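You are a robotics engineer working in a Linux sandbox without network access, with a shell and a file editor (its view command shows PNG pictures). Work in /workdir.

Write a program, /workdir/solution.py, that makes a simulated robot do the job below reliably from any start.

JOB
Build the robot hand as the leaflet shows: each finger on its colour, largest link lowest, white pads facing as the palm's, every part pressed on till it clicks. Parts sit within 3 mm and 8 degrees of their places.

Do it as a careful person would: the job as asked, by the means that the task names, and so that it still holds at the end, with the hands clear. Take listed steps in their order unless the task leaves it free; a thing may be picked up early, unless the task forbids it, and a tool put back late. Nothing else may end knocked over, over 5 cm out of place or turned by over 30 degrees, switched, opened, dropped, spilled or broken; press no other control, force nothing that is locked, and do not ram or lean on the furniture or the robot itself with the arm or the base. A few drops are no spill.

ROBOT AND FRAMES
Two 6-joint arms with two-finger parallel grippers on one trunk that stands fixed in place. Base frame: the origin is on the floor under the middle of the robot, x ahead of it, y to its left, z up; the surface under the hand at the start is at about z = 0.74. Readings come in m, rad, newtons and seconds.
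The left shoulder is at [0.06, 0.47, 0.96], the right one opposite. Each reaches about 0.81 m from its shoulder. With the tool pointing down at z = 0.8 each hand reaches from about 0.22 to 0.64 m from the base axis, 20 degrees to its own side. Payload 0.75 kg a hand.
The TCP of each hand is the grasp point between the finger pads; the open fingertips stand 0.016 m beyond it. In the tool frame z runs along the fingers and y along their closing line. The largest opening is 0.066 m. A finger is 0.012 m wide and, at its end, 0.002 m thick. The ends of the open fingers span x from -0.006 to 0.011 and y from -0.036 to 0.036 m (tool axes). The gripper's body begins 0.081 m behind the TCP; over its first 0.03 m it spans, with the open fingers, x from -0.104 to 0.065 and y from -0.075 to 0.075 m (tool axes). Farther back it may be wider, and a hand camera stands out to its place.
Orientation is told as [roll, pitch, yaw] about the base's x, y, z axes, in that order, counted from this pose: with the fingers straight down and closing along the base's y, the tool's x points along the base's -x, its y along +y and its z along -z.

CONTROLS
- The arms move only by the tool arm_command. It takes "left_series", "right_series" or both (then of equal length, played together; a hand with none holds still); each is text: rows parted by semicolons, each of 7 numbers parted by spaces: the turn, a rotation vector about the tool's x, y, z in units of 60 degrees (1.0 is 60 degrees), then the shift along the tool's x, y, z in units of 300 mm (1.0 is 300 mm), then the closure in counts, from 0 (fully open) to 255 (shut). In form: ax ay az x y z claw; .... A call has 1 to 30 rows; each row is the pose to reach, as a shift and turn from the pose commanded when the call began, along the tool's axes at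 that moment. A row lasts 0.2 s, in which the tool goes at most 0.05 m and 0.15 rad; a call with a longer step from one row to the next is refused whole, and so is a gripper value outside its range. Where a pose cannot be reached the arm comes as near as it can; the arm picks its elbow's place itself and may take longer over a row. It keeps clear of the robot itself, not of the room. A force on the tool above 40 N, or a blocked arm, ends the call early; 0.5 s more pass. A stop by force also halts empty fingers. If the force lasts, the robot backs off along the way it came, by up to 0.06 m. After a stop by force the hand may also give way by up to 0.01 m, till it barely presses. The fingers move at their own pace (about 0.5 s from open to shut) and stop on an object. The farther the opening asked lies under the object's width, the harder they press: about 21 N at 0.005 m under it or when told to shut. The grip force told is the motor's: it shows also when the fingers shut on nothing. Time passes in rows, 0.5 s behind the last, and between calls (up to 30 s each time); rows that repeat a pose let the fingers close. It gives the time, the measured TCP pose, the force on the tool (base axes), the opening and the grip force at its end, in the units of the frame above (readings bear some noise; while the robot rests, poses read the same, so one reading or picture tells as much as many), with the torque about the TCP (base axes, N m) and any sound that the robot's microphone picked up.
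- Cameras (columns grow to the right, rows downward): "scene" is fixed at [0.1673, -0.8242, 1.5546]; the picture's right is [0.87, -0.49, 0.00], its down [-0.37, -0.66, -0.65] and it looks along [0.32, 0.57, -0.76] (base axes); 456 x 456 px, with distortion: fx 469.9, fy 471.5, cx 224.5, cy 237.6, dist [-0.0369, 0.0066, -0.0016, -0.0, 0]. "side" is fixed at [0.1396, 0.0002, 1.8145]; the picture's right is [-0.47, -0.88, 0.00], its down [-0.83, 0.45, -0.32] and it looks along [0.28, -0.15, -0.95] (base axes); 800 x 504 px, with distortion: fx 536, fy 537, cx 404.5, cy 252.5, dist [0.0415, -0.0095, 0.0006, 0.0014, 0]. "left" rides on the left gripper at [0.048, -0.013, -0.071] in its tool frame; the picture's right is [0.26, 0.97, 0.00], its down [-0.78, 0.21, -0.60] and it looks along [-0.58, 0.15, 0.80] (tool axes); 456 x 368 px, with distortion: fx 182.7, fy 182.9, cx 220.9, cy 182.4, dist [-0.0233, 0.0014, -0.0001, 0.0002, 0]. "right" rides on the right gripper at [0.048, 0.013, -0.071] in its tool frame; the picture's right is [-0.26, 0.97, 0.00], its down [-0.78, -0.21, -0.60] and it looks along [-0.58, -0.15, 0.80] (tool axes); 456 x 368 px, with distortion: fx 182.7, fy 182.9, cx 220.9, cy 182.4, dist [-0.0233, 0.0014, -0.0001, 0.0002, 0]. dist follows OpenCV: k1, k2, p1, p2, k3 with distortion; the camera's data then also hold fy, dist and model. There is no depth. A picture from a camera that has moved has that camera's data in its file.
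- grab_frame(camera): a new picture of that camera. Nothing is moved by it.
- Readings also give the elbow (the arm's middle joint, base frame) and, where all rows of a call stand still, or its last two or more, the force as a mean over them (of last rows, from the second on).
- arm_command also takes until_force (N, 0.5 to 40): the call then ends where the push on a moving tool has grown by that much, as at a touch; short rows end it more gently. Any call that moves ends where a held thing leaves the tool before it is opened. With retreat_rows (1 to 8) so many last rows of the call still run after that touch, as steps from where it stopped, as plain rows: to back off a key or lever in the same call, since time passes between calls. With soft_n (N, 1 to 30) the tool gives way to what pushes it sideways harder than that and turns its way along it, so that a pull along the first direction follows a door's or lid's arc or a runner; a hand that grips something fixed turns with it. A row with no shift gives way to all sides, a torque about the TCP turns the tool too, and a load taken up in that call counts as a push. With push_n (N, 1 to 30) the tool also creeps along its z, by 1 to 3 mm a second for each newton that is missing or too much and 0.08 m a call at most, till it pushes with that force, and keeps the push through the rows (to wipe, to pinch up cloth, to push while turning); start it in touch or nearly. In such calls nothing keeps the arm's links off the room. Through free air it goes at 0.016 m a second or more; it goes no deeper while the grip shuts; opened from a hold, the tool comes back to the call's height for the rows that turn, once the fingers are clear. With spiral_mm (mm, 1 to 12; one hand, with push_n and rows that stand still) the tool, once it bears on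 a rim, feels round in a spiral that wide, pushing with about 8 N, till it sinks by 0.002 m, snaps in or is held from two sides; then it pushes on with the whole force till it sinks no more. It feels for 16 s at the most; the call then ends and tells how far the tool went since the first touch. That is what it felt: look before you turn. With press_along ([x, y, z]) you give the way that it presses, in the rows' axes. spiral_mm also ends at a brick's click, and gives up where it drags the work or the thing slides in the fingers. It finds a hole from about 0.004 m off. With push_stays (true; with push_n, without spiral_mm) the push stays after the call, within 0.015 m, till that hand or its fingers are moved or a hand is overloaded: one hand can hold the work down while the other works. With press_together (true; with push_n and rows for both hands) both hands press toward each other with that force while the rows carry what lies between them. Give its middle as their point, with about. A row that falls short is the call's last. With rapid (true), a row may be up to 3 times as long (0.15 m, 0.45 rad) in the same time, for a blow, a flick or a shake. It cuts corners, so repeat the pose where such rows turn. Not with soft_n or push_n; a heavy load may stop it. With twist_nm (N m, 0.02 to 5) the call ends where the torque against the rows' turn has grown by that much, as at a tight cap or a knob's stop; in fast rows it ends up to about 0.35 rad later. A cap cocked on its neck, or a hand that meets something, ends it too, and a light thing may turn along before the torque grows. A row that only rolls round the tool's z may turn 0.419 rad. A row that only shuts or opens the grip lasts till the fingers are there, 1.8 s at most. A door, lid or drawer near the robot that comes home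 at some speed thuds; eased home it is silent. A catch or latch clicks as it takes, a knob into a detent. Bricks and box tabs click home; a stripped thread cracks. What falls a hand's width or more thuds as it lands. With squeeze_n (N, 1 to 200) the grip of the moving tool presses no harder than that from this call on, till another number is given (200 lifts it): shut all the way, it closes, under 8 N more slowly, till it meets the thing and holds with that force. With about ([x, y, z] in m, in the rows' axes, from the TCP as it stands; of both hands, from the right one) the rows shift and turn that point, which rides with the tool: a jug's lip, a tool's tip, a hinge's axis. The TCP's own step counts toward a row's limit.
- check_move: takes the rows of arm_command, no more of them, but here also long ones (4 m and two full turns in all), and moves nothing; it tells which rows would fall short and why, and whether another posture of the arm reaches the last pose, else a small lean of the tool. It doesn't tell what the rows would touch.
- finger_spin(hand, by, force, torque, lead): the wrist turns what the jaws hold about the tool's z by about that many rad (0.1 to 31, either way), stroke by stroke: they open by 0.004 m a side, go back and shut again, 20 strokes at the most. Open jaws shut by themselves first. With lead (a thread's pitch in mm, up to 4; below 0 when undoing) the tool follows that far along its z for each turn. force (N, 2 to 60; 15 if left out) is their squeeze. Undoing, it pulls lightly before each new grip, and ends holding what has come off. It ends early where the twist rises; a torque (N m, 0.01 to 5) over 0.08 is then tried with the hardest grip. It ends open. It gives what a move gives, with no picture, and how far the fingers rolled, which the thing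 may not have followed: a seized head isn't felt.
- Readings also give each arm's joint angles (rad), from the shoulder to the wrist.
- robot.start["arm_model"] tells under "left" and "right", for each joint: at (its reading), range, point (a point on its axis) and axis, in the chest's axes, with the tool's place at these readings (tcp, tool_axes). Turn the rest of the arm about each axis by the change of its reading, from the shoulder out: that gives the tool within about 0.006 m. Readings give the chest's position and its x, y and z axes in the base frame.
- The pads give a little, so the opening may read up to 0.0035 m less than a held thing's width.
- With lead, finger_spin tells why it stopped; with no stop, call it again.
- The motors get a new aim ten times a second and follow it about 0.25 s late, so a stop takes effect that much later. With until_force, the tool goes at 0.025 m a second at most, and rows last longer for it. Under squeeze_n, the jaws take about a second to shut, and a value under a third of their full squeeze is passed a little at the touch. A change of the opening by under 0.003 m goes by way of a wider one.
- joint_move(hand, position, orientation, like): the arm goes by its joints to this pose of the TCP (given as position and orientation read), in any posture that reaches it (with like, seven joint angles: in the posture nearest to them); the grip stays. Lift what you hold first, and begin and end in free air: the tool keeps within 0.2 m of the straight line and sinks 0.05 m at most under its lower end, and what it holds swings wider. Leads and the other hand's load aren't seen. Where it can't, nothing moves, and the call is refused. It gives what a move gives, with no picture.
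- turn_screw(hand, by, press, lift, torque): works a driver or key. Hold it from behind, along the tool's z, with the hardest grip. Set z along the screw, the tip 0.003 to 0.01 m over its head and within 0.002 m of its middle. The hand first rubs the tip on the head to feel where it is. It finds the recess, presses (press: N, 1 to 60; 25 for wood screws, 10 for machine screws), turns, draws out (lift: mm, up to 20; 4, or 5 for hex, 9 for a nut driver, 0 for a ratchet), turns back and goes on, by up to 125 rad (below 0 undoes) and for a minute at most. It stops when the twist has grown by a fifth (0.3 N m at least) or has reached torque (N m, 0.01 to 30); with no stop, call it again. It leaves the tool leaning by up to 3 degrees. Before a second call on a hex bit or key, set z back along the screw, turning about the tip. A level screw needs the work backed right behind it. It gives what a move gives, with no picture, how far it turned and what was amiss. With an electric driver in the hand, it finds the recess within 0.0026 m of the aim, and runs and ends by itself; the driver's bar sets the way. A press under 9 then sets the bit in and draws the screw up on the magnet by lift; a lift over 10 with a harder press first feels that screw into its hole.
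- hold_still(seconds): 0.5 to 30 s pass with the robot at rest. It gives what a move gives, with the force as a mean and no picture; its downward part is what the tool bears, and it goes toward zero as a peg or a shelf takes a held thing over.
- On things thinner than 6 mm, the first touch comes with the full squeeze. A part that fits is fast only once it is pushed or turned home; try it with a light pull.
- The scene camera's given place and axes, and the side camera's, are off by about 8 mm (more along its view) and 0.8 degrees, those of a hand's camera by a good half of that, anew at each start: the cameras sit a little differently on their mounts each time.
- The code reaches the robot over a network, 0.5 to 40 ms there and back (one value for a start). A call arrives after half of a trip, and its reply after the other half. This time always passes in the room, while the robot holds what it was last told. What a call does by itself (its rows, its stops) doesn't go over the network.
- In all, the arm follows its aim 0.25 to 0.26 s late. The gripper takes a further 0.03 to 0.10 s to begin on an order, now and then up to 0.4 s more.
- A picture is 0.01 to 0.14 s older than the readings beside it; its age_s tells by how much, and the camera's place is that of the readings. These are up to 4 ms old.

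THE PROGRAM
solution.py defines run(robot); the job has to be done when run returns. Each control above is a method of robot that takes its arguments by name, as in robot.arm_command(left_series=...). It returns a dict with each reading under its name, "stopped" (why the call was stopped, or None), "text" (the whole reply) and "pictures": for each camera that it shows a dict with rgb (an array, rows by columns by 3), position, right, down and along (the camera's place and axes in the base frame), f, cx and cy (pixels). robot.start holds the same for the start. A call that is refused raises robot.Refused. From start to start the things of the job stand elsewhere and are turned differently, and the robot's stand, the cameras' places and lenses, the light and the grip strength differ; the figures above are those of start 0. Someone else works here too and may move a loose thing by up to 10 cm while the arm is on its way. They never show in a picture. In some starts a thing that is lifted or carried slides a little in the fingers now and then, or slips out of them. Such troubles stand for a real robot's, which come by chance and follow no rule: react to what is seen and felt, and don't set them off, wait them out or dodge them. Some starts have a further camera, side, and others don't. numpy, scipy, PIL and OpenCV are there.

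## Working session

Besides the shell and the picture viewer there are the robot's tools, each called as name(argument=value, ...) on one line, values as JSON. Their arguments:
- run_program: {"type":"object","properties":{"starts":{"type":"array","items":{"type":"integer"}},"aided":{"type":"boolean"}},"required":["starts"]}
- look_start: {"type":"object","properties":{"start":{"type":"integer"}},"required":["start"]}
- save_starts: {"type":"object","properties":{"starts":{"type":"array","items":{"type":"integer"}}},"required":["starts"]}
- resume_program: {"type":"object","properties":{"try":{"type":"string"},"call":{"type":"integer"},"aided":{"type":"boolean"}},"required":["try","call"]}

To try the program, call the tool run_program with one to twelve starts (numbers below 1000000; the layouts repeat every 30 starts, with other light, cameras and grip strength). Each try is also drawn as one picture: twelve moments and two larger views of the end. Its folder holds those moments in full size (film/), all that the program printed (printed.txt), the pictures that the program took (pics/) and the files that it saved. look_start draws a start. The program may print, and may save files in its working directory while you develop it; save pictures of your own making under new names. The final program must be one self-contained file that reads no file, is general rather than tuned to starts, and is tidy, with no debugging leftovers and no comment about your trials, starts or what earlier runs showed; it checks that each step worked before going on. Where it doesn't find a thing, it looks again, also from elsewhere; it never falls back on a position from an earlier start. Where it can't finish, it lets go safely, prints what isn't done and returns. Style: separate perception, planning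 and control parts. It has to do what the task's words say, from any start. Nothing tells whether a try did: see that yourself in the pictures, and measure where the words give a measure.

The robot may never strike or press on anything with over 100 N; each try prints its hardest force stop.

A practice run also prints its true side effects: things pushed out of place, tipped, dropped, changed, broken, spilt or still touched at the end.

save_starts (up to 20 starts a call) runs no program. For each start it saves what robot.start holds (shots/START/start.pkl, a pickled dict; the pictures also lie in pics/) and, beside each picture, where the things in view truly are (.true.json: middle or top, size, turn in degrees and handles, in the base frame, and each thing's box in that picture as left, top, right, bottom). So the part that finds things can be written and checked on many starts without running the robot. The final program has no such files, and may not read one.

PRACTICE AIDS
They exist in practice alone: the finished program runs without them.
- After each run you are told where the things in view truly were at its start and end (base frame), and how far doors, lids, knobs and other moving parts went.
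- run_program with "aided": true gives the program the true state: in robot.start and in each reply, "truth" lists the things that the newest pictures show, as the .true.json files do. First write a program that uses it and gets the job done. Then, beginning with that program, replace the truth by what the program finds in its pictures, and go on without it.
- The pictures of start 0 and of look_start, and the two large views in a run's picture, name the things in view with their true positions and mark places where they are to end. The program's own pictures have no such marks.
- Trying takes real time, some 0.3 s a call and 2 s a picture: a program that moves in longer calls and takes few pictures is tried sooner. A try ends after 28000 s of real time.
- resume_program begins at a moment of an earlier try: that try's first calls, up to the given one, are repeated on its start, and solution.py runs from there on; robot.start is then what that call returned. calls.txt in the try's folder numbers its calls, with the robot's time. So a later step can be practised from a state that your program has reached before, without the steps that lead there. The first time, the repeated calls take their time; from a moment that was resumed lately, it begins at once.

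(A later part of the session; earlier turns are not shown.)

```bash
cd /workdir && sed -n 1,300p src/30_perception.py
```

```text
# ======================================================================================================================
# Perception
# ======================================================================================================================

CHROMA = np.array([[1, -0.5, -0.5], [-0.5, 1, -0.5], [-0.5, -0.5, 1], [0.5, 0.5, -1]], np.float32)
GAMMA = 1.5


class View:
    """A white-balanced picture with its camera.

    shares tells how much of each pixel is of each stuff. Edges are sought in the signals, which are about linear in
    the light: signal 0 is the brightness, signals 1 to 4 are the colours.
    """

    def __init__(self, picture, camera):
        self.camera = camera
        self.focal = np.array([picture["f"], picture.get("fy", picture["f"])])
        self.middle = np.array([picture["cx"], picture["cy"]])
        self.distortion = np.array(picture.get("dist", np.zeros(5)), float)
        image = picture["rgb"].astype(np.float32)
        plain = image[::3, ::3].reshape(-1, 3)
        plain = plain[(plain.min(1) > 45) & (plain.max(1) < 245)]
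        image /= np.median(plain / plain.mean(1, keepdims=True), 0) * np.median(plain.mean(1))
        chroma = image @ CHROMA.T
        self.image, self.light, self.size = image, image.mean(2), np.array(image.shape[1::-1])
        self.signals = [image ** GAMMA @ weights for weights in (np.full(3, 1 / 3, np.float32), *CHROMA)]
        strength = np.clip((chroma.max(2) / np.maximum(image.max(2), 0.25) - 0.22) / 0.2, 0, 1)
        self.shares = {colour: strength * (chroma.argmax(2) == colour - 1) for colour in COLOURS}
        self.shares[DARK] = (1 - strength) * np.clip((0.62 - self.light) / 0.25, 0, 1)
        self.shares[WHITE] = 1 - strength - self.shares[DARK]

    @property
    def eye(self):
        return self.camera[:3, 3]

    def project(self, points):
        """Pixels of points in the base frame; points behind or far beside the camera land outside the picture."""
        local = (points - self.eye) @ self.camera[:3, :3]
        depth = np.maximum(local[..., 2], np.maximum(length(local[..., :2]) / 2.2, 1e-9))
        x, y = local[..., 0] / depth, local[..., 1] / depth
        k1, k2, p1, p2, k3 = self.distortion
        r = x * x + y * y
        gain = 1 + r * (k1 + r * (k2 + r * k3))
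        bent = [x * gain + 2 * p1 * x * y + p2 * (r + 2 * x * x), y * gain + p1 * (r + 2 * y * y) + 2 * p2 * x * y]
        return np.stack(bent, -1) * self.focal + self.middle

    def rays(self, pixels):
        matrix = np.array([[self.focal[0], 0, self.middle[0]], [0, self.focal[1], self.middle[1]], [0, 0, 1]])
        flat = cv2.undistortPoints(np.asarray(pixels, float).reshape(-1, 1, 2), matrix, self.distortion).reshape(-1, 2)
        return unit(np.column_stack([flat, np.ones(len(flat))])) @ self.camera[:3, :3].T

    def inside(self, pixels, margin=1):
        return ((pixels >= margin) & (pixels <= self.size - 1 - margin)).all(-1)

    def at_height(self, rays, height):
        return self.eye + rays * ((height - self.eye[2]) / np.minimum(rays[..., 2:], -0.05))

    def open_mask(self, bodies):
        """1 where none of these bodies can hide a part on the table."""
        columns, rows = np.meshgrid(*[np.arange(1.5, n, 4) for n in self.size])
        rays = self.rays(np.dstack([columns, rows]))
        distance, stuff = cast(bodies, self.eye, rays)
        hides = (stuff == UNKNOWN) | (self.eye[2] + rays[:, 2] * np.minimum(distance, 9) > TABLE + 0.02) & (stuff > 0)
        mask = cv2.resize(1 - hides.reshape(rows.shape).astype(np.float32), None, fx=4, fy=4)
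        return (mask[:self.size[1], :self.size[0]] > 0.9).astype(np.float32)


def sample(image, pixels, mode=cv2.INTER_LINEAR):
    """The image at a two-dimensional array of pixels; 0 outside."""
    return cv2.remap(image, pixels.astype(np.float32), None, mode)


# ---- Fitting a model to the edges in a picture -----------------------------------------------------------------------

def outline(view, shape, pose):
    """Points about 2.5 pixels apart on the silhouette and sharp edges of a body, with the edges' directions."""
    front = shape.planes[:, :3] @ apply(inverse(pose), view.eye) + shape.planes[:, 3] > 0
    one, other = front[shape.faces].T
    sharp = shape.planes[shape.faces, :3].prod(1).sum(1) < 0.3
    edges = apply(pose, shape.edges[(one != other) | (one & other & sharp)])
    ends = view.project(edges)
    counts = np.clip(np.round(length(ends[:, 0] - ends[:, 1]) / 2.5), 1, 60).astype(int)
    edge = np.repeat(np.arange(len(edges)), counts)
    share = (np.arange(len(edge)) - np.repeat(np.cumsum(counts) - counts, counts) + 0.5) / counts[edge]
    direction = edges[edge, 1] - edges[edge, 0]
    return edges[edge, 0] + direction * share[:, None], direction


def expected_steps(stuff):
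    """From the stuff met across each edge (six probes): the signal that steps there, the step's sign, and its worth."""
    before, after = stuff[:, 2], stuff[:, 3]
    signal, sign, worth = np.zeros(len(stuff), int), np.zeros(len(stuff)), np.zeros(len(stuff))
    coloured = [(side >= RED) & (side <= YELLOW) for side in (before, after)]
    is_before, is_after = stuff == before[:, None], stuff == after[:, None]
    even_before, even_after = is_before[:, :3].all(1), is_after[:, 3:].all(1)
    grey = even_before & even_after & ~coloured[0] & ~coloured[1] & (before != after)
    worth[grey] = 0.6
    sign[grey] = ((before == DARK) * 1.0 - (after == DARK))[grey]
    fold = is_before.all(1) & coloured[0]
    signal[fold], worth[fold] = before[fold], 0.3
    ends = coloured[0] & even_before & ~is_before[:, 3:].any(1)
    signal[ends], sign[ends], worth[ends] = before[ends], -1, 1
    begins = coloured[1] & even_after & ~is_after[:, :3].any(1)
    signal[begins], sign[begins], worth[begins] = after[begins], 1, 1
    worth[((stuff == METAL) | (stuff == UNKNOWN)).any(1) & ~ends & ~begins] = 0
    return signal, sign, worth


def edge_slopes(view, lines, normals, signal, sign):
    """How steeply the picture steps, in the way that is expected, at each pixel of the lines across the edges.

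    A colour in deep shade gives a faint signal, so a step in brightness adds to it where the colour's share ends.
    """
    def slopes(image, its):
        along = normals[its, None, ::-1] * (-1, 1)
        profile = sum(sample(image, lines[its] + along * beside, cv2.INTER_CUBIC) for beside in (-0.8, 0, 0.8)) / 3
        return profile[:, 4:] + profile[:, 3:-1] - profile[:, 1:-3] - profile[:, :-4]

    slope = np.zeros((len(lines), lines.shape[1] - 4))
    for i in np.unique(signal):
        its = signal == i
        step, way = slopes(view.signals[i], its), sign[its, None]
        slope[its] = np.where(way == 0, np.abs(step), step * way)
        if i in COLOURS:
            before, after = (sample(view.shares[i], lines[its, 2:-2] + normals[its, None] * far) for far in (-2, 2))
            slope[its] += 0.3 * np.abs(slopes(view.signals[0], its)) * np.clip(way * (after - before), 0, 1)
    return slope


def match_edges(view, bodies, others, reach):
    """Searches across the bodies' visible edges. Gives points, normals, offsets in pixels, worths and firmness."""
    points, directions = (np.vstack(part) for part in zip(*[outline(view, *body) for body in bodies]))
    seen = view.inside(view.project(points), 4)
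    sight = points[seen] - view.eye
    seen[seen] = cast(bodies + others, view.eye, unit(sight))[0] > length(sight) - 3e-4
    if seen.sum() < 8:
        return None
    points, pixels = points[seen], view.project(points[seen])
    normals = unit(view.project(points + directions[seen] * 1e-3) - pixels + 1e-15)[:, ::-1] * (-1, 1)
    probes = pixels[:, None] + normals[:, None] * np.array([-2.4, -1.4, -0.3, 0.3, 1.4, 2.4])[:, None]
    signal, sign, worth = expected_steps(cast(bodies + others, view.eye, view.rays(probes))[1].reshape(-1, 6))
    steps = np.arange(-reach - 1.5, reach + 1.51, 0.5)
    slope = edge_slopes(view, pixels[:, None] + normals[:, None] * steps[:, None], normals, signal, sign)
    left, mid, right, steps = slope[:, :-2], slope[:, 1:-1], slope[:, 2:], steps[3:-3]
    peaks = mid * (mid >= left) * (mid > right)
    best = np.arange(len(points)), (peaks * np.exp(-0.5 * (steps / reach) ** 2)).argmax(1)
    bend = np.minimum(left[best] - 2 * mid[best] + right[best], -1e-9)
    offsets = steps[best[1]] + 0.25 * np.clip((left[best] - right[best]) / bend, -1, 1)
    return points, normals, offsets, worth, np.clip((peaks[best] - 0.03) / 0.1, 0, 1)


def fit(view, bodies, others, shift, turn, reach, axes=np.eye(3), pivot=None):
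    """Moves the bodies as one till their edges meet the picture's; the other bodies only hide them.

    shift and turn tell how far off they may be along and about the axes, reach how many pixels that makes.
    Gives the motion, and the share of the visible edges that are met.
    """
    pivot = apply(bodies[0][1], bodies[0][0].centre) if pivot is None else pivot
    both = np.kron(np.eye(2), axes)
    prior = both @ np.diag(np.concatenate([shift * np.ones(3), turn * np.ones(3)]) ** -2.0) @ both.T
    state, motion, share = np.zeros(6), np.eye(4), 0.0
    for reach in [r for r in (16, 12, 9, 6, 4, 3) if r <= reach] + [2, 2]:
        matches = match_edges(view, moved(bodies, motion), others, reach)
        if matches is None:
            return np.eye(4), 0.0
        points, normals, offsets, worth, firmness = matches
        pixels = view.project(points)
        gain = ((view.project(points + 1e-6 * np.eye(3)[:, None]) - pixels) * normals).sum(2).T / 1e-6
        jacobian = np.column_stack([gain, np.cross(points - pivot - state[:3], gain)])
        step = np.zeros(6)
        for scale in reach / np.array([2, 3, 5, 5]):
            weights = worth * firmness / (1 + ((offsets - jacobian @ step) / scale) ** 2) ** 2 / (2 * scale) ** 2
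            step = np.linalg.solve(jacobian.T @ (jacobian * weights[:, None]) + prior,
                                   jacobian.T @ (weights * offsets) - prior @ state)
        state += step
        motion = frame(pivot + state[:3], turned(state[3:])) @ frame(-pivot)
        share = (worth * firmness * (np.abs(offsets - jacobian @ step) < 1)).sum() / max(worth.sum(), 8)
    return motion, share


def best_fit(view, bodies, others, guesses, enough, **spread):
    """Fits from one guess (a motion) after the other till one is good enough. Gives the best."""
    best = np.eye(4), -1.0
    for guess in guesses:
        motion, share = fit(view, moved(bodies, guess), others, **spread)
        if share > best[1] + 0.05:
            best = motion @ guess, share
        if share >= enough:
            break
    return best


def shifts(distance):
    """Guesses for a body that stands where it is believed to, or this far beside."""
    return [frame(distance * way) for way in (0 * Z, X, -X, Y, -Y)]


def find_eye(picture, side, gap):
    """The hand camera's true pose in the tool frame, from the jaws in its picture, and how well they were met."""
    view = View(picture, nominal_eye(side))
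    motion, share = best_fit(view, [(jaws_shape(round(gap * 1000, 1), DARK), np.eye(4))], [], shifts(0.004), 1.0,
                             shift=0.005, turn=0.004, reach=12)
    return inverse(motion) @ view.camera, share


# ---- The palm and the leaflet ----------------------------------------------------------------------------------------

def socket_rows(view):
    """Pixels of four spots that lie like the palm's red, green, blue and yellow patches, the likeliest first."""
    patches = np.array(list(SOCKETS.values())) / 1000
    spots = []
    for colour, height in zip(SOCKETS, patches[:, 1]):
        _, _, sizes, pixels = cv2.connectedComponentsWithStats((view.shares[colour] > 0.5).astype(np.uint8))
        pixels = pixels[1:][sizes[1:, cv2.CC_STAT_AREA] > 25]
        if not len(pixels):
            return []
        spots.append(list(zip(pixels, view.at_height(view.rays(pixels), TABLE + height)[:, :2])))
    rows = []
    for red, green, blue in itertools.product(*spots[:3]):
        span = (blue[1] - red[1]) / (patches[2, 0] - patches[0, 0])
        bend = length((red[1] + blue[1]) / 2 - green[1])
        if 0.7 < length(span) < 1.4 and bend < 0.012:
            yellow = min(spots[3], key=lambda spot: length(green[1] + span * patches[3, 0] - spot[1]))
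            miss = length(green[1] + span * patches[3, 0] - yellow[1])
            if miss < 0.035:
                pose = frame((*green[1], TABLE), turned(Z * heading(span)))
                rows.append((bend + miss / 3, pose, np.array([red[0], green[0], blue[0], yellow[0]])))
    return [row[1:] for row in sorted(rows, key=lambda row: row[0])]


def find_palm(view, jaws):
    """The bare palm's pose as this camera has it, be the camera some degrees off; or None."""
    patches = np.array([(x, 0, z) for x, z in SOCKETS.values()]) / 1000
    best, best_share = None, 0.55
    for guess, pixels in socket_rows(view)[:4]:
        def posed(x):
            return guess @ frame(x[:3], turned(x[3:]))

        def misses(x):
            return np.concatenate([(view.project(apply(posed(x), patches)) - pixels).ravel() / 2, x[3:5] / 0.05])

        pose = posed(least_squares(misses, np.zeros(6)).x)
        motion, share = fit(view, [(palm_shape(), pose)], [jaws], shift=0.015, turn=0.08, reach=9)
        if share > best_share:
            best, best_share = motion @ pose, share
    return best


def find_assembly(view, assembly, hand, point, distance=0.007):
    """The motion that takes the palm and its parts to where this view has them, and the share of their edges met."""
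    return best_fit(view, assembly, hand, shifts(distance), 0.85, shift=distance, turn=2 * distance, reach=9,
                    pivot=point)


def top_of(finger):
    """The middle of the top part of a finger, which is a list of bodies from the lowest up."""
    return apply(finger[-1][1], finger[-1][0].centre)


def leaning(finger, shift):
    """The motion that tilts a finger about its socket, so that its top part shifts by this much."""
    socket = finger[0][1][:3, 3]
    return turned_about(socket, np.cross(Z, shift) / (top_of(finger) - socket)[2])


def find_leans(view, palm, fingers, hand):
    """For each finger: the line of sight to its top, that top's shift beside all the rest, and the evidence for it."""
    whole, _ = find_assembly(view, sum(fingers, [palm]), hand, fingers[0][0][1][:3, 3])
    for finger in fingers:
        rest, top = sum([other for other in fingers if other is not finger], [palm]), top_of(finger)
        offset = fit(view, moved(rest, whole), hand + moved(finger, whole), shift=0.002, turn=0.008, reach=3)[0] @ whole
        finger, others = moved(finger, offset), hand + moved(rest, offset)
        socket = finger[0][1][:3, 3]
        lean, _ = best_fit(view, finger, others, [leaning(finger, guess[:3, 3]) for guess in shifts(0.01)], 0.55,
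                           shift=0.0005, turn=(0.04, 0.04, 0.005), reach=6, pivot=socket)
        matches, evidence = match_edges(view, moved(finger, lean), others, 2), 0.0
        if matches:
            points, _, offsets, worth, firmness = matches
            evidence = (worth * firmness * (np.abs(offsets) < 1) * ((points - socket)[:, 2] / 0.1) ** 2).sum()
        yield unit(top - view.eye), apply(inverse(offset) @ lean @ offset, top) - top, evidence


def joint_shift(looks):
    """The level shift that best meets some looks at a finger; each of them is sure across its line of sight."""
    weights, total = 0.3 * np.eye(2), np.zeros(2)
    for sight, shift, evidence in looks:
        weight = evidence * (np.eye(2) - 0.9 * np.outer(sight[:2], sight[:2]) / max(sight[:2] @ sight[:2], 0.3))
        weights, total = weights + weight, total + weight @ shift[:2]
    return np.append(np.linalg.solve(weights, total), 0)


def find_leaflet(views, palm):
    """The leaflet's pose, by its white rim against the table, from (view, open mask) pairs; or None."""
    half, up = LEAFLET_WIDTH / 2, np.array([np.sin(LEAFLET_LEAN), 0, np.cos(LEAFLET_LEAN)])
    foot, flank = np.linspace(-half + 0.01, half - 0.01, 16)[:, None] * Y, np.linspace(0.01, 0.15, 6)[:, None] * up
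    rim = np.vstack([foot, flank + half * Y, flank - half * Y])
    inward = np.vstack([np.tile(up, (len(foot), 1)), np.tile(-Y, (len(flank), 1)), np.tile(Y, (len(flank), 1))])
    images = [(view, view.light * mask) for view, mask in views]
```

```bash
cd /workdir && sed -n 301,600p src/30_perception.py; cat src/35_bench.py
```

```text
    def contrast(places, turn, width):
        pairs = np.vstack([rim + inward * width, rim - inward * width]) @ turned(Z * turn).T
        total = np.zeros(len(places))
        for view, image in images:
            inner, outer = np.split(sample(image, view.project(places[:, None] + pairs)), 2, axis=1)
            step = np.clip((inner - outer) / (outer + 1e-6), -0.1, 0.25)
            total += (step * (outer > 0.6) * (inner > 0.3)).sum(1)
        return total

    place, turn, score = palm[:3, 3] + 0.25 * X, 0.0, 0.0
    for width, xs, ys, turns in ((0.014, 0.18, 0.45, 0.45), (0.007, 0.02, 0.03, 0.06), (0.004, 0.008, 0.012, 0.025)):
        places = np.mgrid[-xs:xs:width, -ys:ys:1.5 * width, 0:1].reshape(3, -1).T + place
        scores = [(contrast(places, a, width), a) for a in turn + np.arange(-turns, turns + 1e-6, width * 4)]
        score, turn = max(scores, key=lambda pair: pair[0].max())
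        place = places[score.argmax()]
    return frame(place, turned(Z * turn)) if score.max() > 4 else None


# ---- Loose parts -----------------------------------------------------------------------------------------------------

CELL, TEMPLATE_CELLS, SHIFT_CELLS = 0.002, 19, 7
TURN_STEPS, SLOPE_STEP, RANGE_STEP = 24, 7.5 * DEGREE, 0.35
SIGHT_HEIGHT, SIGHT_RANGE, LYING_ODDS = 0.02, 0.56, 0.92
PAINTS = {RED: (1.03, 0.35, 0.3), GREEN: (0.28, 0.74, 0.35), BLUE: (0.33, 0.57, 1.08), YELLOW: (1.27, 1.03, 0.22)}
# Paint and grey of each stuff, on a flank and on top; the table's grey is 1.
SHADES = {RED: ((0.53, 0.07), (0.9, 0.12)), DARK: ((0.02, 0.27), (0.04, 0.36)), WHITE: ((0, 0.74), (0.05, 1.0)),
          METAL: ((0.22, 0.45), (0, 1.3))}


def window(eye, point, cells):
    """A square of points round this one, four to a cell, that faces the eye and stands upright in its sight."""
    along = unit(point - eye)
    across = unit(np.cross(along, Z) - 1e-9 * Y)
    steps = (np.arange(4 * cells + 2) - 2 * cells - 0.5) * CELL / 2
    return point + steps[None, :, None] * across + steps[:, None, None] * np.cross(along, across)


def to_cells(image):
    return cv2.resize(image.astype(np.float32), None, fx=0.5, fy=0.5, interpolation=cv2.INTER_AREA)


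def drawn(kind, pose, eye, points):
    """How a part would look in a window. For each point: paint, grey less the table's, and nearness to the part."""
    shape, rays = part_shape(kind, RED), unit(points - eye).reshape(-1, 3)
    centre = apply(pose, shape.centre)
    depth, stuff = shape.cast(pose, eye, rays)
    look = np.zeros((len(rays), 3), np.float32)
    if centre[2] < TABLE + 0.035:
        ground = eye + rays * (TABLE - eye[2]) / np.minimum(rays[:, 2:], -0.05)
        look[:, 1] = -0.38 * np.exp(-(length((ground - centre)[:, :2]) / (kind.width / 1000)) ** 2)
    hit = stuff > 0
    surface = eye + rays[hit] * depth[hit, None]
    up = shape.normals(apply(inverse(pose), surface)) @ pose[2, :3]
    if kind is FINGERTIP:
        look[hit, 1] = 0.4 * up + 24 * (surface[:, 2] - centre[2]) - 0.24
    else:
        shades = np.array([SHADES.get(made_of, SHADES[RED]) for made_of in range(UNKNOWN)])
        flank, top = shades[stuff[hit]].swapaxes(0, 1)
        look[hit, :2] = flank + up[:, None] * (top - flank) - (0, 1)
    look[hit, 2] = 1
    look = look.reshape(points.shape)
    look[..., 2] = cv2.dilate(look[..., 2], cv2.getStructuringElement(cv2.MORPH_ELLIPSE, (19, 19)))
    return cv2.GaussianBlur(look, (0, 0), 4 * length(centre - eye))


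def seen(view, mask, colour, points):
    """What the picture has in a window. For each point: paint, grey less the table's, and how much it counts."""
    pixels = view.project(points).astype(np.float32)
    image, weight = sample(view.image, pixels, cv2.INTER_CUBIC), sample(mask, pixels)
    foreign = sum(sample(view.shares[other], pixels) for other in COLOURS if other != colour)
    plain = weight * sample(view.shares[WHITE], pixels) > 0.8
    image /= np.percentile(image[plain].mean(1), 65) if plain.sum() > 200 else 1
    if colour == WHITE:
        return np.dstack([0.6 * foreign, (image.mean(2) - 1) * (1 - foreign), weight])
    amounts = image @ np.linalg.pinv([PAINTS[colour], np.ones(3)]) - (0, 1)
    return np.dstack([amounts * (1 - foreign[..., None]), weight * (1 - 0.7 * foreign)])


def explained(evidence, look):
    """By how much a look brings down the squared error of the evidence."""
    return (evidence[..., 2:] * look[..., :2] * (2 * evidence[..., :2] - look[..., :2])).sum()


def likeness(evidence, look):
    """How alike evidence and look are round the part, a slope of the light apart: 1 at best."""
    root = np.sqrt(evidence[..., 2] * look[..., 2]).reshape(-1, 1)
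    slopes = np.column_stack([np.ones(len(root)), np.indices(look.shape[:2]).reshape(2, -1).T]) * root
    both = np.dstack([evidence[..., :2], look[..., :2]]).reshape(-1, 4) * root
    found, due = np.split(both - slopes @ np.linalg.lstsq(slopes, both, rcond=None)[0], 2, axis=1)
    spread = max(np.sqrt((found ** 2).sum() * (due ** 2).sum()), 0.7 * (due ** 2).sum(), 1e-9)
    return (found * due).sum() / spread * np.sqrt((root ** 2).sum() / look[..., 2].sum())


@functools.cache
def templates(kind, rest, slope_step, range_step):
    """A resting part as drawn for each turn step, seen along x and downward at this slope and range."""
    along = np.sin(slope_step * SLOPE_STEP) * X - np.cos(slope_step * SLOPE_STEP) * Z
    point = Z * (TABLE + SIGHT_HEIGHT)
    eye = point - along * np.exp(range_step * RANGE_STEP)
    looks = []
    for step in range(1 if kind is FINGERTIP and rest == 0 else TURN_STEPS):
        rotation = turned(Z * step * 2 * np.pi / TURN_STEPS) @ RESTS[rest]
        height = apply(resting(kind, rotation, point), part_shape(kind, RED).centre)[2]
        pose = resting(kind, rotation, point + along * (height - point[2]) / along[2])
        looks.append(to_cells(drawn(kind, pose, eye, window(eye, point, TEMPLATE_CELLS))))
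    return np.array(looks, np.float16).reshape(len(looks), -1, 3)


def seeds(view, mask):
    """Places on the table where a colour, or a white spot, stands out, as (colour, point) pairs."""
    cell = 0.004
    steps = np.arange(-SIGHT_RANGE, SIGHT_RANGE, cell, dtype=np.float32)
    points = np.dstack([*np.meshgrid(steps + view.eye[0], steps + view.eye[1]),
                        np.full((len(steps),) * 2, TABLE + SIGHT_HEIGHT)])
    pixels, sight = view.project(points).astype(np.float32), points - view.eye
    distance = length(sight)
    usable = (sample(mask, pixels) > 0.9) & (distance < SIGHT_RANGE) & (sight[..., 2] < -0.4 * distance)

    def blurred(image, width):
        return cv2.GaussianBlur(image, (0, 0), width / cell)

    maps = {colour: blurred(sample(view.shares[colour] * mask, pixels), 0.009) - 0.15 for colour in COLOURS}
    light = sample(view.light, pixels)
    grey = usable * sample(view.shares[WHITE], pixels) + 1e-6
    around = blurred(light * grey, 0.018) / blurred(grey, 0.018)
    maps[WHITE] = blurred(grey * (light / (around + 1e-6) - 1), 0.005) - 0.06
    return [(colour, point) for colour, peaks in maps.items()
            for point in points[usable & (peaks > 0) & (peaks == cv2.dilate(peaks, np.ones((5, 5))))]]


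def rests_of(colour):
    return range(2 if colour == WHITE else len(RESTS))


def recognise(view, mask, colour, point, rests):
    """The part that best explains the picture near the point, and how much it explains."""
    cells = to_cells(seen(view, mask, colour, window(view.eye, point, TEMPLATE_CELLS + SHIFT_CELLS)))
    size = 2 * TEMPLATE_CELLS + 1
    shifted = np.lib.stride_tricks.sliding_window_view(cells, (size, size), (0, 1))
    shifted = np.moveaxis(shifted, 2, 0).reshape(3, -1, size * size)
    paint, grey = shifted[:2] * shifted[2]
    sight = point - view.eye
    slope, distance = round(np.arccos(-unit(sight)[2]) / SLOPE_STEP), round(np.log(length(sight)) / RANGE_STEP)
    found = []
    for kind in [FINGERTIP] if colour == WHITE else LINKS:
        for rest in rests:
            looks = templates(kind, rest, slope, distance).astype(np.float32)
            its_paint, its_grey = looks[..., :2].T.copy()
            gains = 2 * (paint @ its_paint + grey @ its_grey) - shifted[2] @ (its_paint ** 2 + its_grey ** 2)
            gains *= 1 if rest == 0 else LYING_ODDS
            shift, step = np.unravel_index(gains.argmax(), gains.shape)
            found.append((gains.max(), kind, rest, shift, step, looks[step], gains.max(0)))
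    gain, kind, rest, shift, step, look, by_turn = max(found, key=lambda match: match[0])
    rotation = turned(Z * (heading(sight) + step * 2 * np.pi / TURN_STEPS)) @ RESTS[rest]
    height = apply(resting(kind, rotation, point), part_shape(kind, RED).centre)[2]
    aim = to_cells(window(view.eye, point, SHIFT_CELLS)).reshape(-1, 3)[shift]
    part = Part(kind, colour, resting(kind, rotation, view.at_height(unit(aim - view.eye), height)))
    part.weight = likeness(*[cells.reshape(size, size, 3) for cells in (shifted[:, shift].T, look)])
    if kind is not FINGERTIP and rest == 0:
        part.votes = np.roll(by_turn, 1 - step).reshape(4, -1)[:, :3].max(1) - gain
    return gain, part


def free_share(view, mask, part):
    return sample(mask, view.project(apply(part.pose, part.shape.corners))[None]).mean()


def find_parts(view, mask, places, lying_within):
    """The loose parts that the view shows at these seeds. Their weights tell how good a look it gives of them."""
    matches = [recognise(view, mask, colour, point, [0]) for colour, point in places]
    for i, (colour, point) in enumerate(places):
        if matches[i][1].weight < 0.88 and length(point - view.eye) < lying_within:
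            matches[i] = recognise(view, mask, colour, point, rests_of(colour))
    parts = []
    for _, part in sorted(matches, key=lambda match: -match[0]):
        if part.weight > 0.68 and all(length((part.centre - other.centre)[:2]) > 0.022 for other in parts):
            parts.append(part)
    for part in parts:
        part.weight = part.weight ** 4 * (0.1 + free_share(view, mask, part) ** 6) / length(part.centre - view.eye) ** 2
        part.votes *= min(part.weight / 20, 1)
    return parts


def is_gone(view, mask, part):
    """Whether the view shows nothing like the part where it should be."""
    points = window(view.eye, part.centre, TEMPLATE_CELLS)
    return likeness(seen(view, mask, part.colour, points), drawn(part.kind, part.pose, view.eye, points)) < 0.35


def quarter_turned(pose, quarters):
    return pose @ frame(rotation=turned(Z * quarters * np.pi / 2))


def fit_resting(view, shape, pose, others, guesses=(np.eye(4),)):
    """Fits a part on the table from near by. Gives its pose and the share of its edges that are met."""
    motion, share = best_fit(view, [(shape, pose)], others, guesses, 0.6, shift=(0.004, 0.004, 0.002),
                             turn=(0.005, 0.005, 0.12), reach=4)
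    return motion @ pose, share


def weigh(view, mask, part, options):
    """How much of the picture round a part each option explains; an option is a kind and a pose."""
    points = window(view.eye, part.centre, TEMPLATE_CELLS + 3)
    evidence = seen(view, mask, part.colour, points)
    return np.array([explained(evidence, drawn(kind, pose, view.eye, points)) / 4 for kind, pose in options])


def examine(view, mask, part, others):
    """Fits a part from near by, in the quarter turn that all looks so far speak for. Gives the share of edges met."""
    fits = [fit_resting(view, part.shape, part.pose, others, shifts(0.005))]
    if part.upright and part.kind is not FINGERTIP:
        fits += [fit_resting(view, part.shape, quarter_turned(fits[0][0], turn), others) for turn in (1, 2, 3)]
        gains = weigh(view, mask, part, [(part.kind, pose) for pose, _ in fits])
        note("examine", str(part), part.votes, gains - gains.max(), np.array([100 * f[1] for f in fits]))
        votes = np.maximum(part.votes, -50) + np.maximum(gains - gains.max(), -40)
        fits, part.votes = fits[votes.argmax():], np.roll(votes - votes.max(), -votes.argmax())
    part.pose, share = fits[0]
    return share


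def identify(looks, part):
    """Settles what a part is and how it rests, from close looks: (view, open mask, other bodies) triples."""
    options = [part] + [recognise(view, mask, part.colour, part.centre, [rest])[1]
                        for view, mask, _ in looks for rest in rests_of(part.colour)]
    gains, shares = np.zeros((2, len(options)))
    for view, mask, others in looks:
        poses, its_shares = zip(*[fit_resting(view, *option.body, others, shifts(0.004)) for option in options])
        fits = [(option.kind, pose) for option, pose in zip(options, poses)]
        gains, shares = gains + weigh(view, mask, part, fits), shares + its_shares
    note("identify", [o.kind.name[:2] for o in options], gains, 50 * shares)
    part.kind, part.pose = fits[(gains * shares ** (2 if part.kind is FINGERTIP else 1)).argmax()]
    part.votes, part.doubtful, part.studied = np.zeros(4), False, True
    for view, mask, others in looks:
        examine(view, mask, part, others)


# ---- The part in the hand --------------------------------------------------------------------------------------------

SHRINK = 0.001      # so much farther off than it is does a held link seem, for its rounded edges


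def slides(tool, pose):
    """Ways in which a held part may have shifted since it had this pose, the smallest first."""
    pinch, (x, y, z) = apply(tool, PINCH), tool[:3, :3].T
    face = max([*pose[:3, :3].T, *-pose[:3, :3].T], key=lambda normal: normal @ y)
    squared = turned_about(pinch, np.cross(face, y))
    down = unit(y[2] * y - Z + 1e-6 * z)
    ways = sorted(itertools.product((0, 1, -1), (0, 1, -1, 2, 3)), key=length)
    return [np.eye(4)] + [frame(0.006 * (aside * np.cross(down, y) + sunk * down)) @ squared for aside, sunk in ways]


def find_in_hand(view, jaws, body, others, askew):
    """The pose of the part between the jaws, and the share of its edges that are met.

    A swing about the closing line shows but faintly, so it is believed only if it meets clearly more edges.
    """
    def fitted(guesses, swing):
        return best_fit(view, [body], [jaws] + others, guesses, 0.75, shift=(0.003, 0.0007, 0.003),
                        turn=(wobble, swing, wobble), reach=6, axes=tool[:3, :3], pivot=apply(tool, PINCH))

    (shape, pose), tool, wobble = body, jaws[1], 0.1 if askew else 0.02
    motion, share = unswung, _ = fitted(slides(tool, pose), 0.03)
    for swing in (0, 0.25, -0.25, 0.5, -0.5):
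        if share < 0.9:
            guess = turned_about(apply(unswung @ pose, shape.centre), swing * tool[:3, 1]) @ unswung
            swung, its_share = fitted([fitted([guess], 0.3)[0]], 0.3)
            if its_share > share + (0.1 if motion is unswung else 0.02):
                motion, share = swung, its_share
    shrink = SHRINK if shape.stuff[0] in COLOURS else 0
    return frame(shrink * unit(view.eye - apply(pose, shape.centre))) @ motion @ pose, share
# ---- What is known of the bench --------------------------------------------------------------------------------------

WELL_SEEN = 3


class Bench:
    """The palm, the leaflet, and the parts: those that are loose and those that are seated."""

    def __init__(self, palm, leaflet):
        self.palm, self.leaflet = palm, leaflet
        self.loose, self.seated = [], []
        self.tumbled = False
        self.lost_at = {}       # by name, where a part was last known before it went missing
        self.shunned = []       # places where a part could not be put down
        self.misses = collections.Counter()     # by arm and by way of holding, how often a part would not click on
        cells = np.mgrid[TABLE_FROM[0] + 0.06:TABLE_TO[0] - 0.05:0.05, TABLE_FROM[1] + 0.03:0.3:0.05, 0.02:1]
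        self.cells = apply(palm, cells.reshape(3, -1).T)
        self.sighted = np.zeros(len(self.cells), bool)

    @property
    def assembly(self):
        return [(palm_shape(), self.palm)] + [part.body for part in self.seated]

    @property
    def fixtures(self):
        return self.assembly + ([] if self.leaflet is None else [(leaflet_shape(), self.leaflet)])

    def bodies(self, but=None):
        return self.fixtures + [part.body for part in self.loose if part is not but]

    def move_palm(self, palm):
        for part in self.seated:
            part.pose = palm @ inverse(self.palm) @ part.pose
        self.palm = palm

    def on_table(self, points, margin=0.0):
        local = apply(inverse(self.palm), points)[..., :2]
        return ((local > TABLE_FROM + margin) & (local < TABLE_TO - margin)).all(-1)

    def candidates(self, kind, colour):
        """The loose parts that could go on this seat, the best seen first."""
        parts = [part for part in self.loose
                 if part.kind is kind and part.colour in (colour, WHITE) and not part.hopeless]
        return sorted(parts, key=lambda part: -part.weight)[:len(self.open_seats(kind)) if kind is FINGERTIP else 1]

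    def finger(self, colour):
        """The parts that are seated on this socket, from the lowest up."""
        socket = seat_of(self.palm, colour, KNUCKLE)
        return [part for part in self.seated if length((part.pose - socket)[:2, 3]) < 0.015]

    def open_seats(self, kind):
        """The colours of the fingers that still lack this kind of part, in the order in which they are built."""
        return [colour for colour in (YELLOW, BLUE, GREEN, RED) if len(self.finger(colour)) <= LAYERS.index(kind)]

    def fingers_for(self, part):
        return [colour for colour in self.open_seats(part.kind) if part.colour in (colour, WHITE)]

    def wanted(self):
        """The loose parts that have a seat waiting."""
        return [part for part in self.loose
                if any(part in self.candidates(part.kind, colour) for colour in self.fingers_for(part))]

    def lacks(self, kind, colour):
        """Whether too few parts for this open seat, and for those like it, have been seen well."""
        needed = len(self.open_seats(kind)) if kind is FINGERTIP else 1
        return sum(part.weight > WELL_SEEN for part in self.candidates(kind, colour)) < needed

    def lacking(self):
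        return [(kind, colour) for kind in LAYERS for colour in self.open_seats(kind) if self.lacks(kind, colour)]

    def observe(self, view, hand):
        """Brings the loose parts up to date with a view; hand is the bodies at the camera. Gives the open mask."""
        mask = view.open_mask(hand + self.fixtures + [(trunk_shape(), np.eye(4))])
        places = [(colour, point) for colour, point in seeds(view, mask) if self.on_table(point) and in_reach(point)]
        due = [part for part in self.loose
               if length(part.centre - view.eye) < 0.33 and free_share(view, mask, part) > 0.95]
        places += [(part.colour, part.centre) for part in due
                   if all(colour != part.colour or length(point - part.centre) > 0.015 for colour, point in places)]
        found = find_parts(view, mask, places, 0.36 if self.tumbled else 0)
        for known in due:
            sight = known.centre - view.eye
            covered = cast([part.body for part in found], view.eye, unit(sight)[None])[0][0] < length(sight) - 0.03
            if not covered and all(length((part.centre - known.centre)[:2]) > 0.025 for part in found):
                known.weight /= 2
                if known.weight < 0.3 or is_gone(view, mask, known):
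                    note("gone", str(known), 1000 * known.centre, known.weight)
                    self.loose.remove(known)
                    self.lost_at[str(known)] = known.centre
        for part in found:
            self.merge(part, 0.018 + 0.03 * length(part.centre - view.eye))
        self.sighted |= (sample(mask, view.project(self.cells)[None])[0] > 0.9) & (length(self.cells - view.eye) < 0.42)
        return mask

    def merge(self, part, reach):
        def apart(other):
            return length((part.centre - other.centre)[:2]) - 0.01 * (str(other) == str(part))

        part.doubtful = self.tumbled
        known = min(self.loose, key=apart, default=None)
        if known is None or apart(known) > reach:
            self.loose.append(part)
            return
        better, turn = part.weight > min(0.8 * known.weight, 12), heading(part.pose[:3, 0] @ known.pose[:3, :3])
        quarters = round(turn / (np.pi / 2))
        if (str(known) == str(part) and known.upright and part.upright and apart(known) < 0.008
                and (part.kind is FINGERTIP or abs(turn - quarters * np.pi / 2) < 25 * DEGREE)):
            votes = known.votes + np.roll(part.votes, quarters)
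            if better:
                known.pose, known.weight = quarter_turned(part.pose, -quarters), part.weight
            best = votes.argmax()
            known.pose, known.votes = quarter_turned(known.pose, best), np.roll(votes - votes[best], -best)
        elif known.studied and known.colour == part.colour and length((part.centre - known.centre)[:2]) < 0.012:
            known.weight = max(known.weight, part.weight)
        elif better:
            vars(known).update(vars(part))
```

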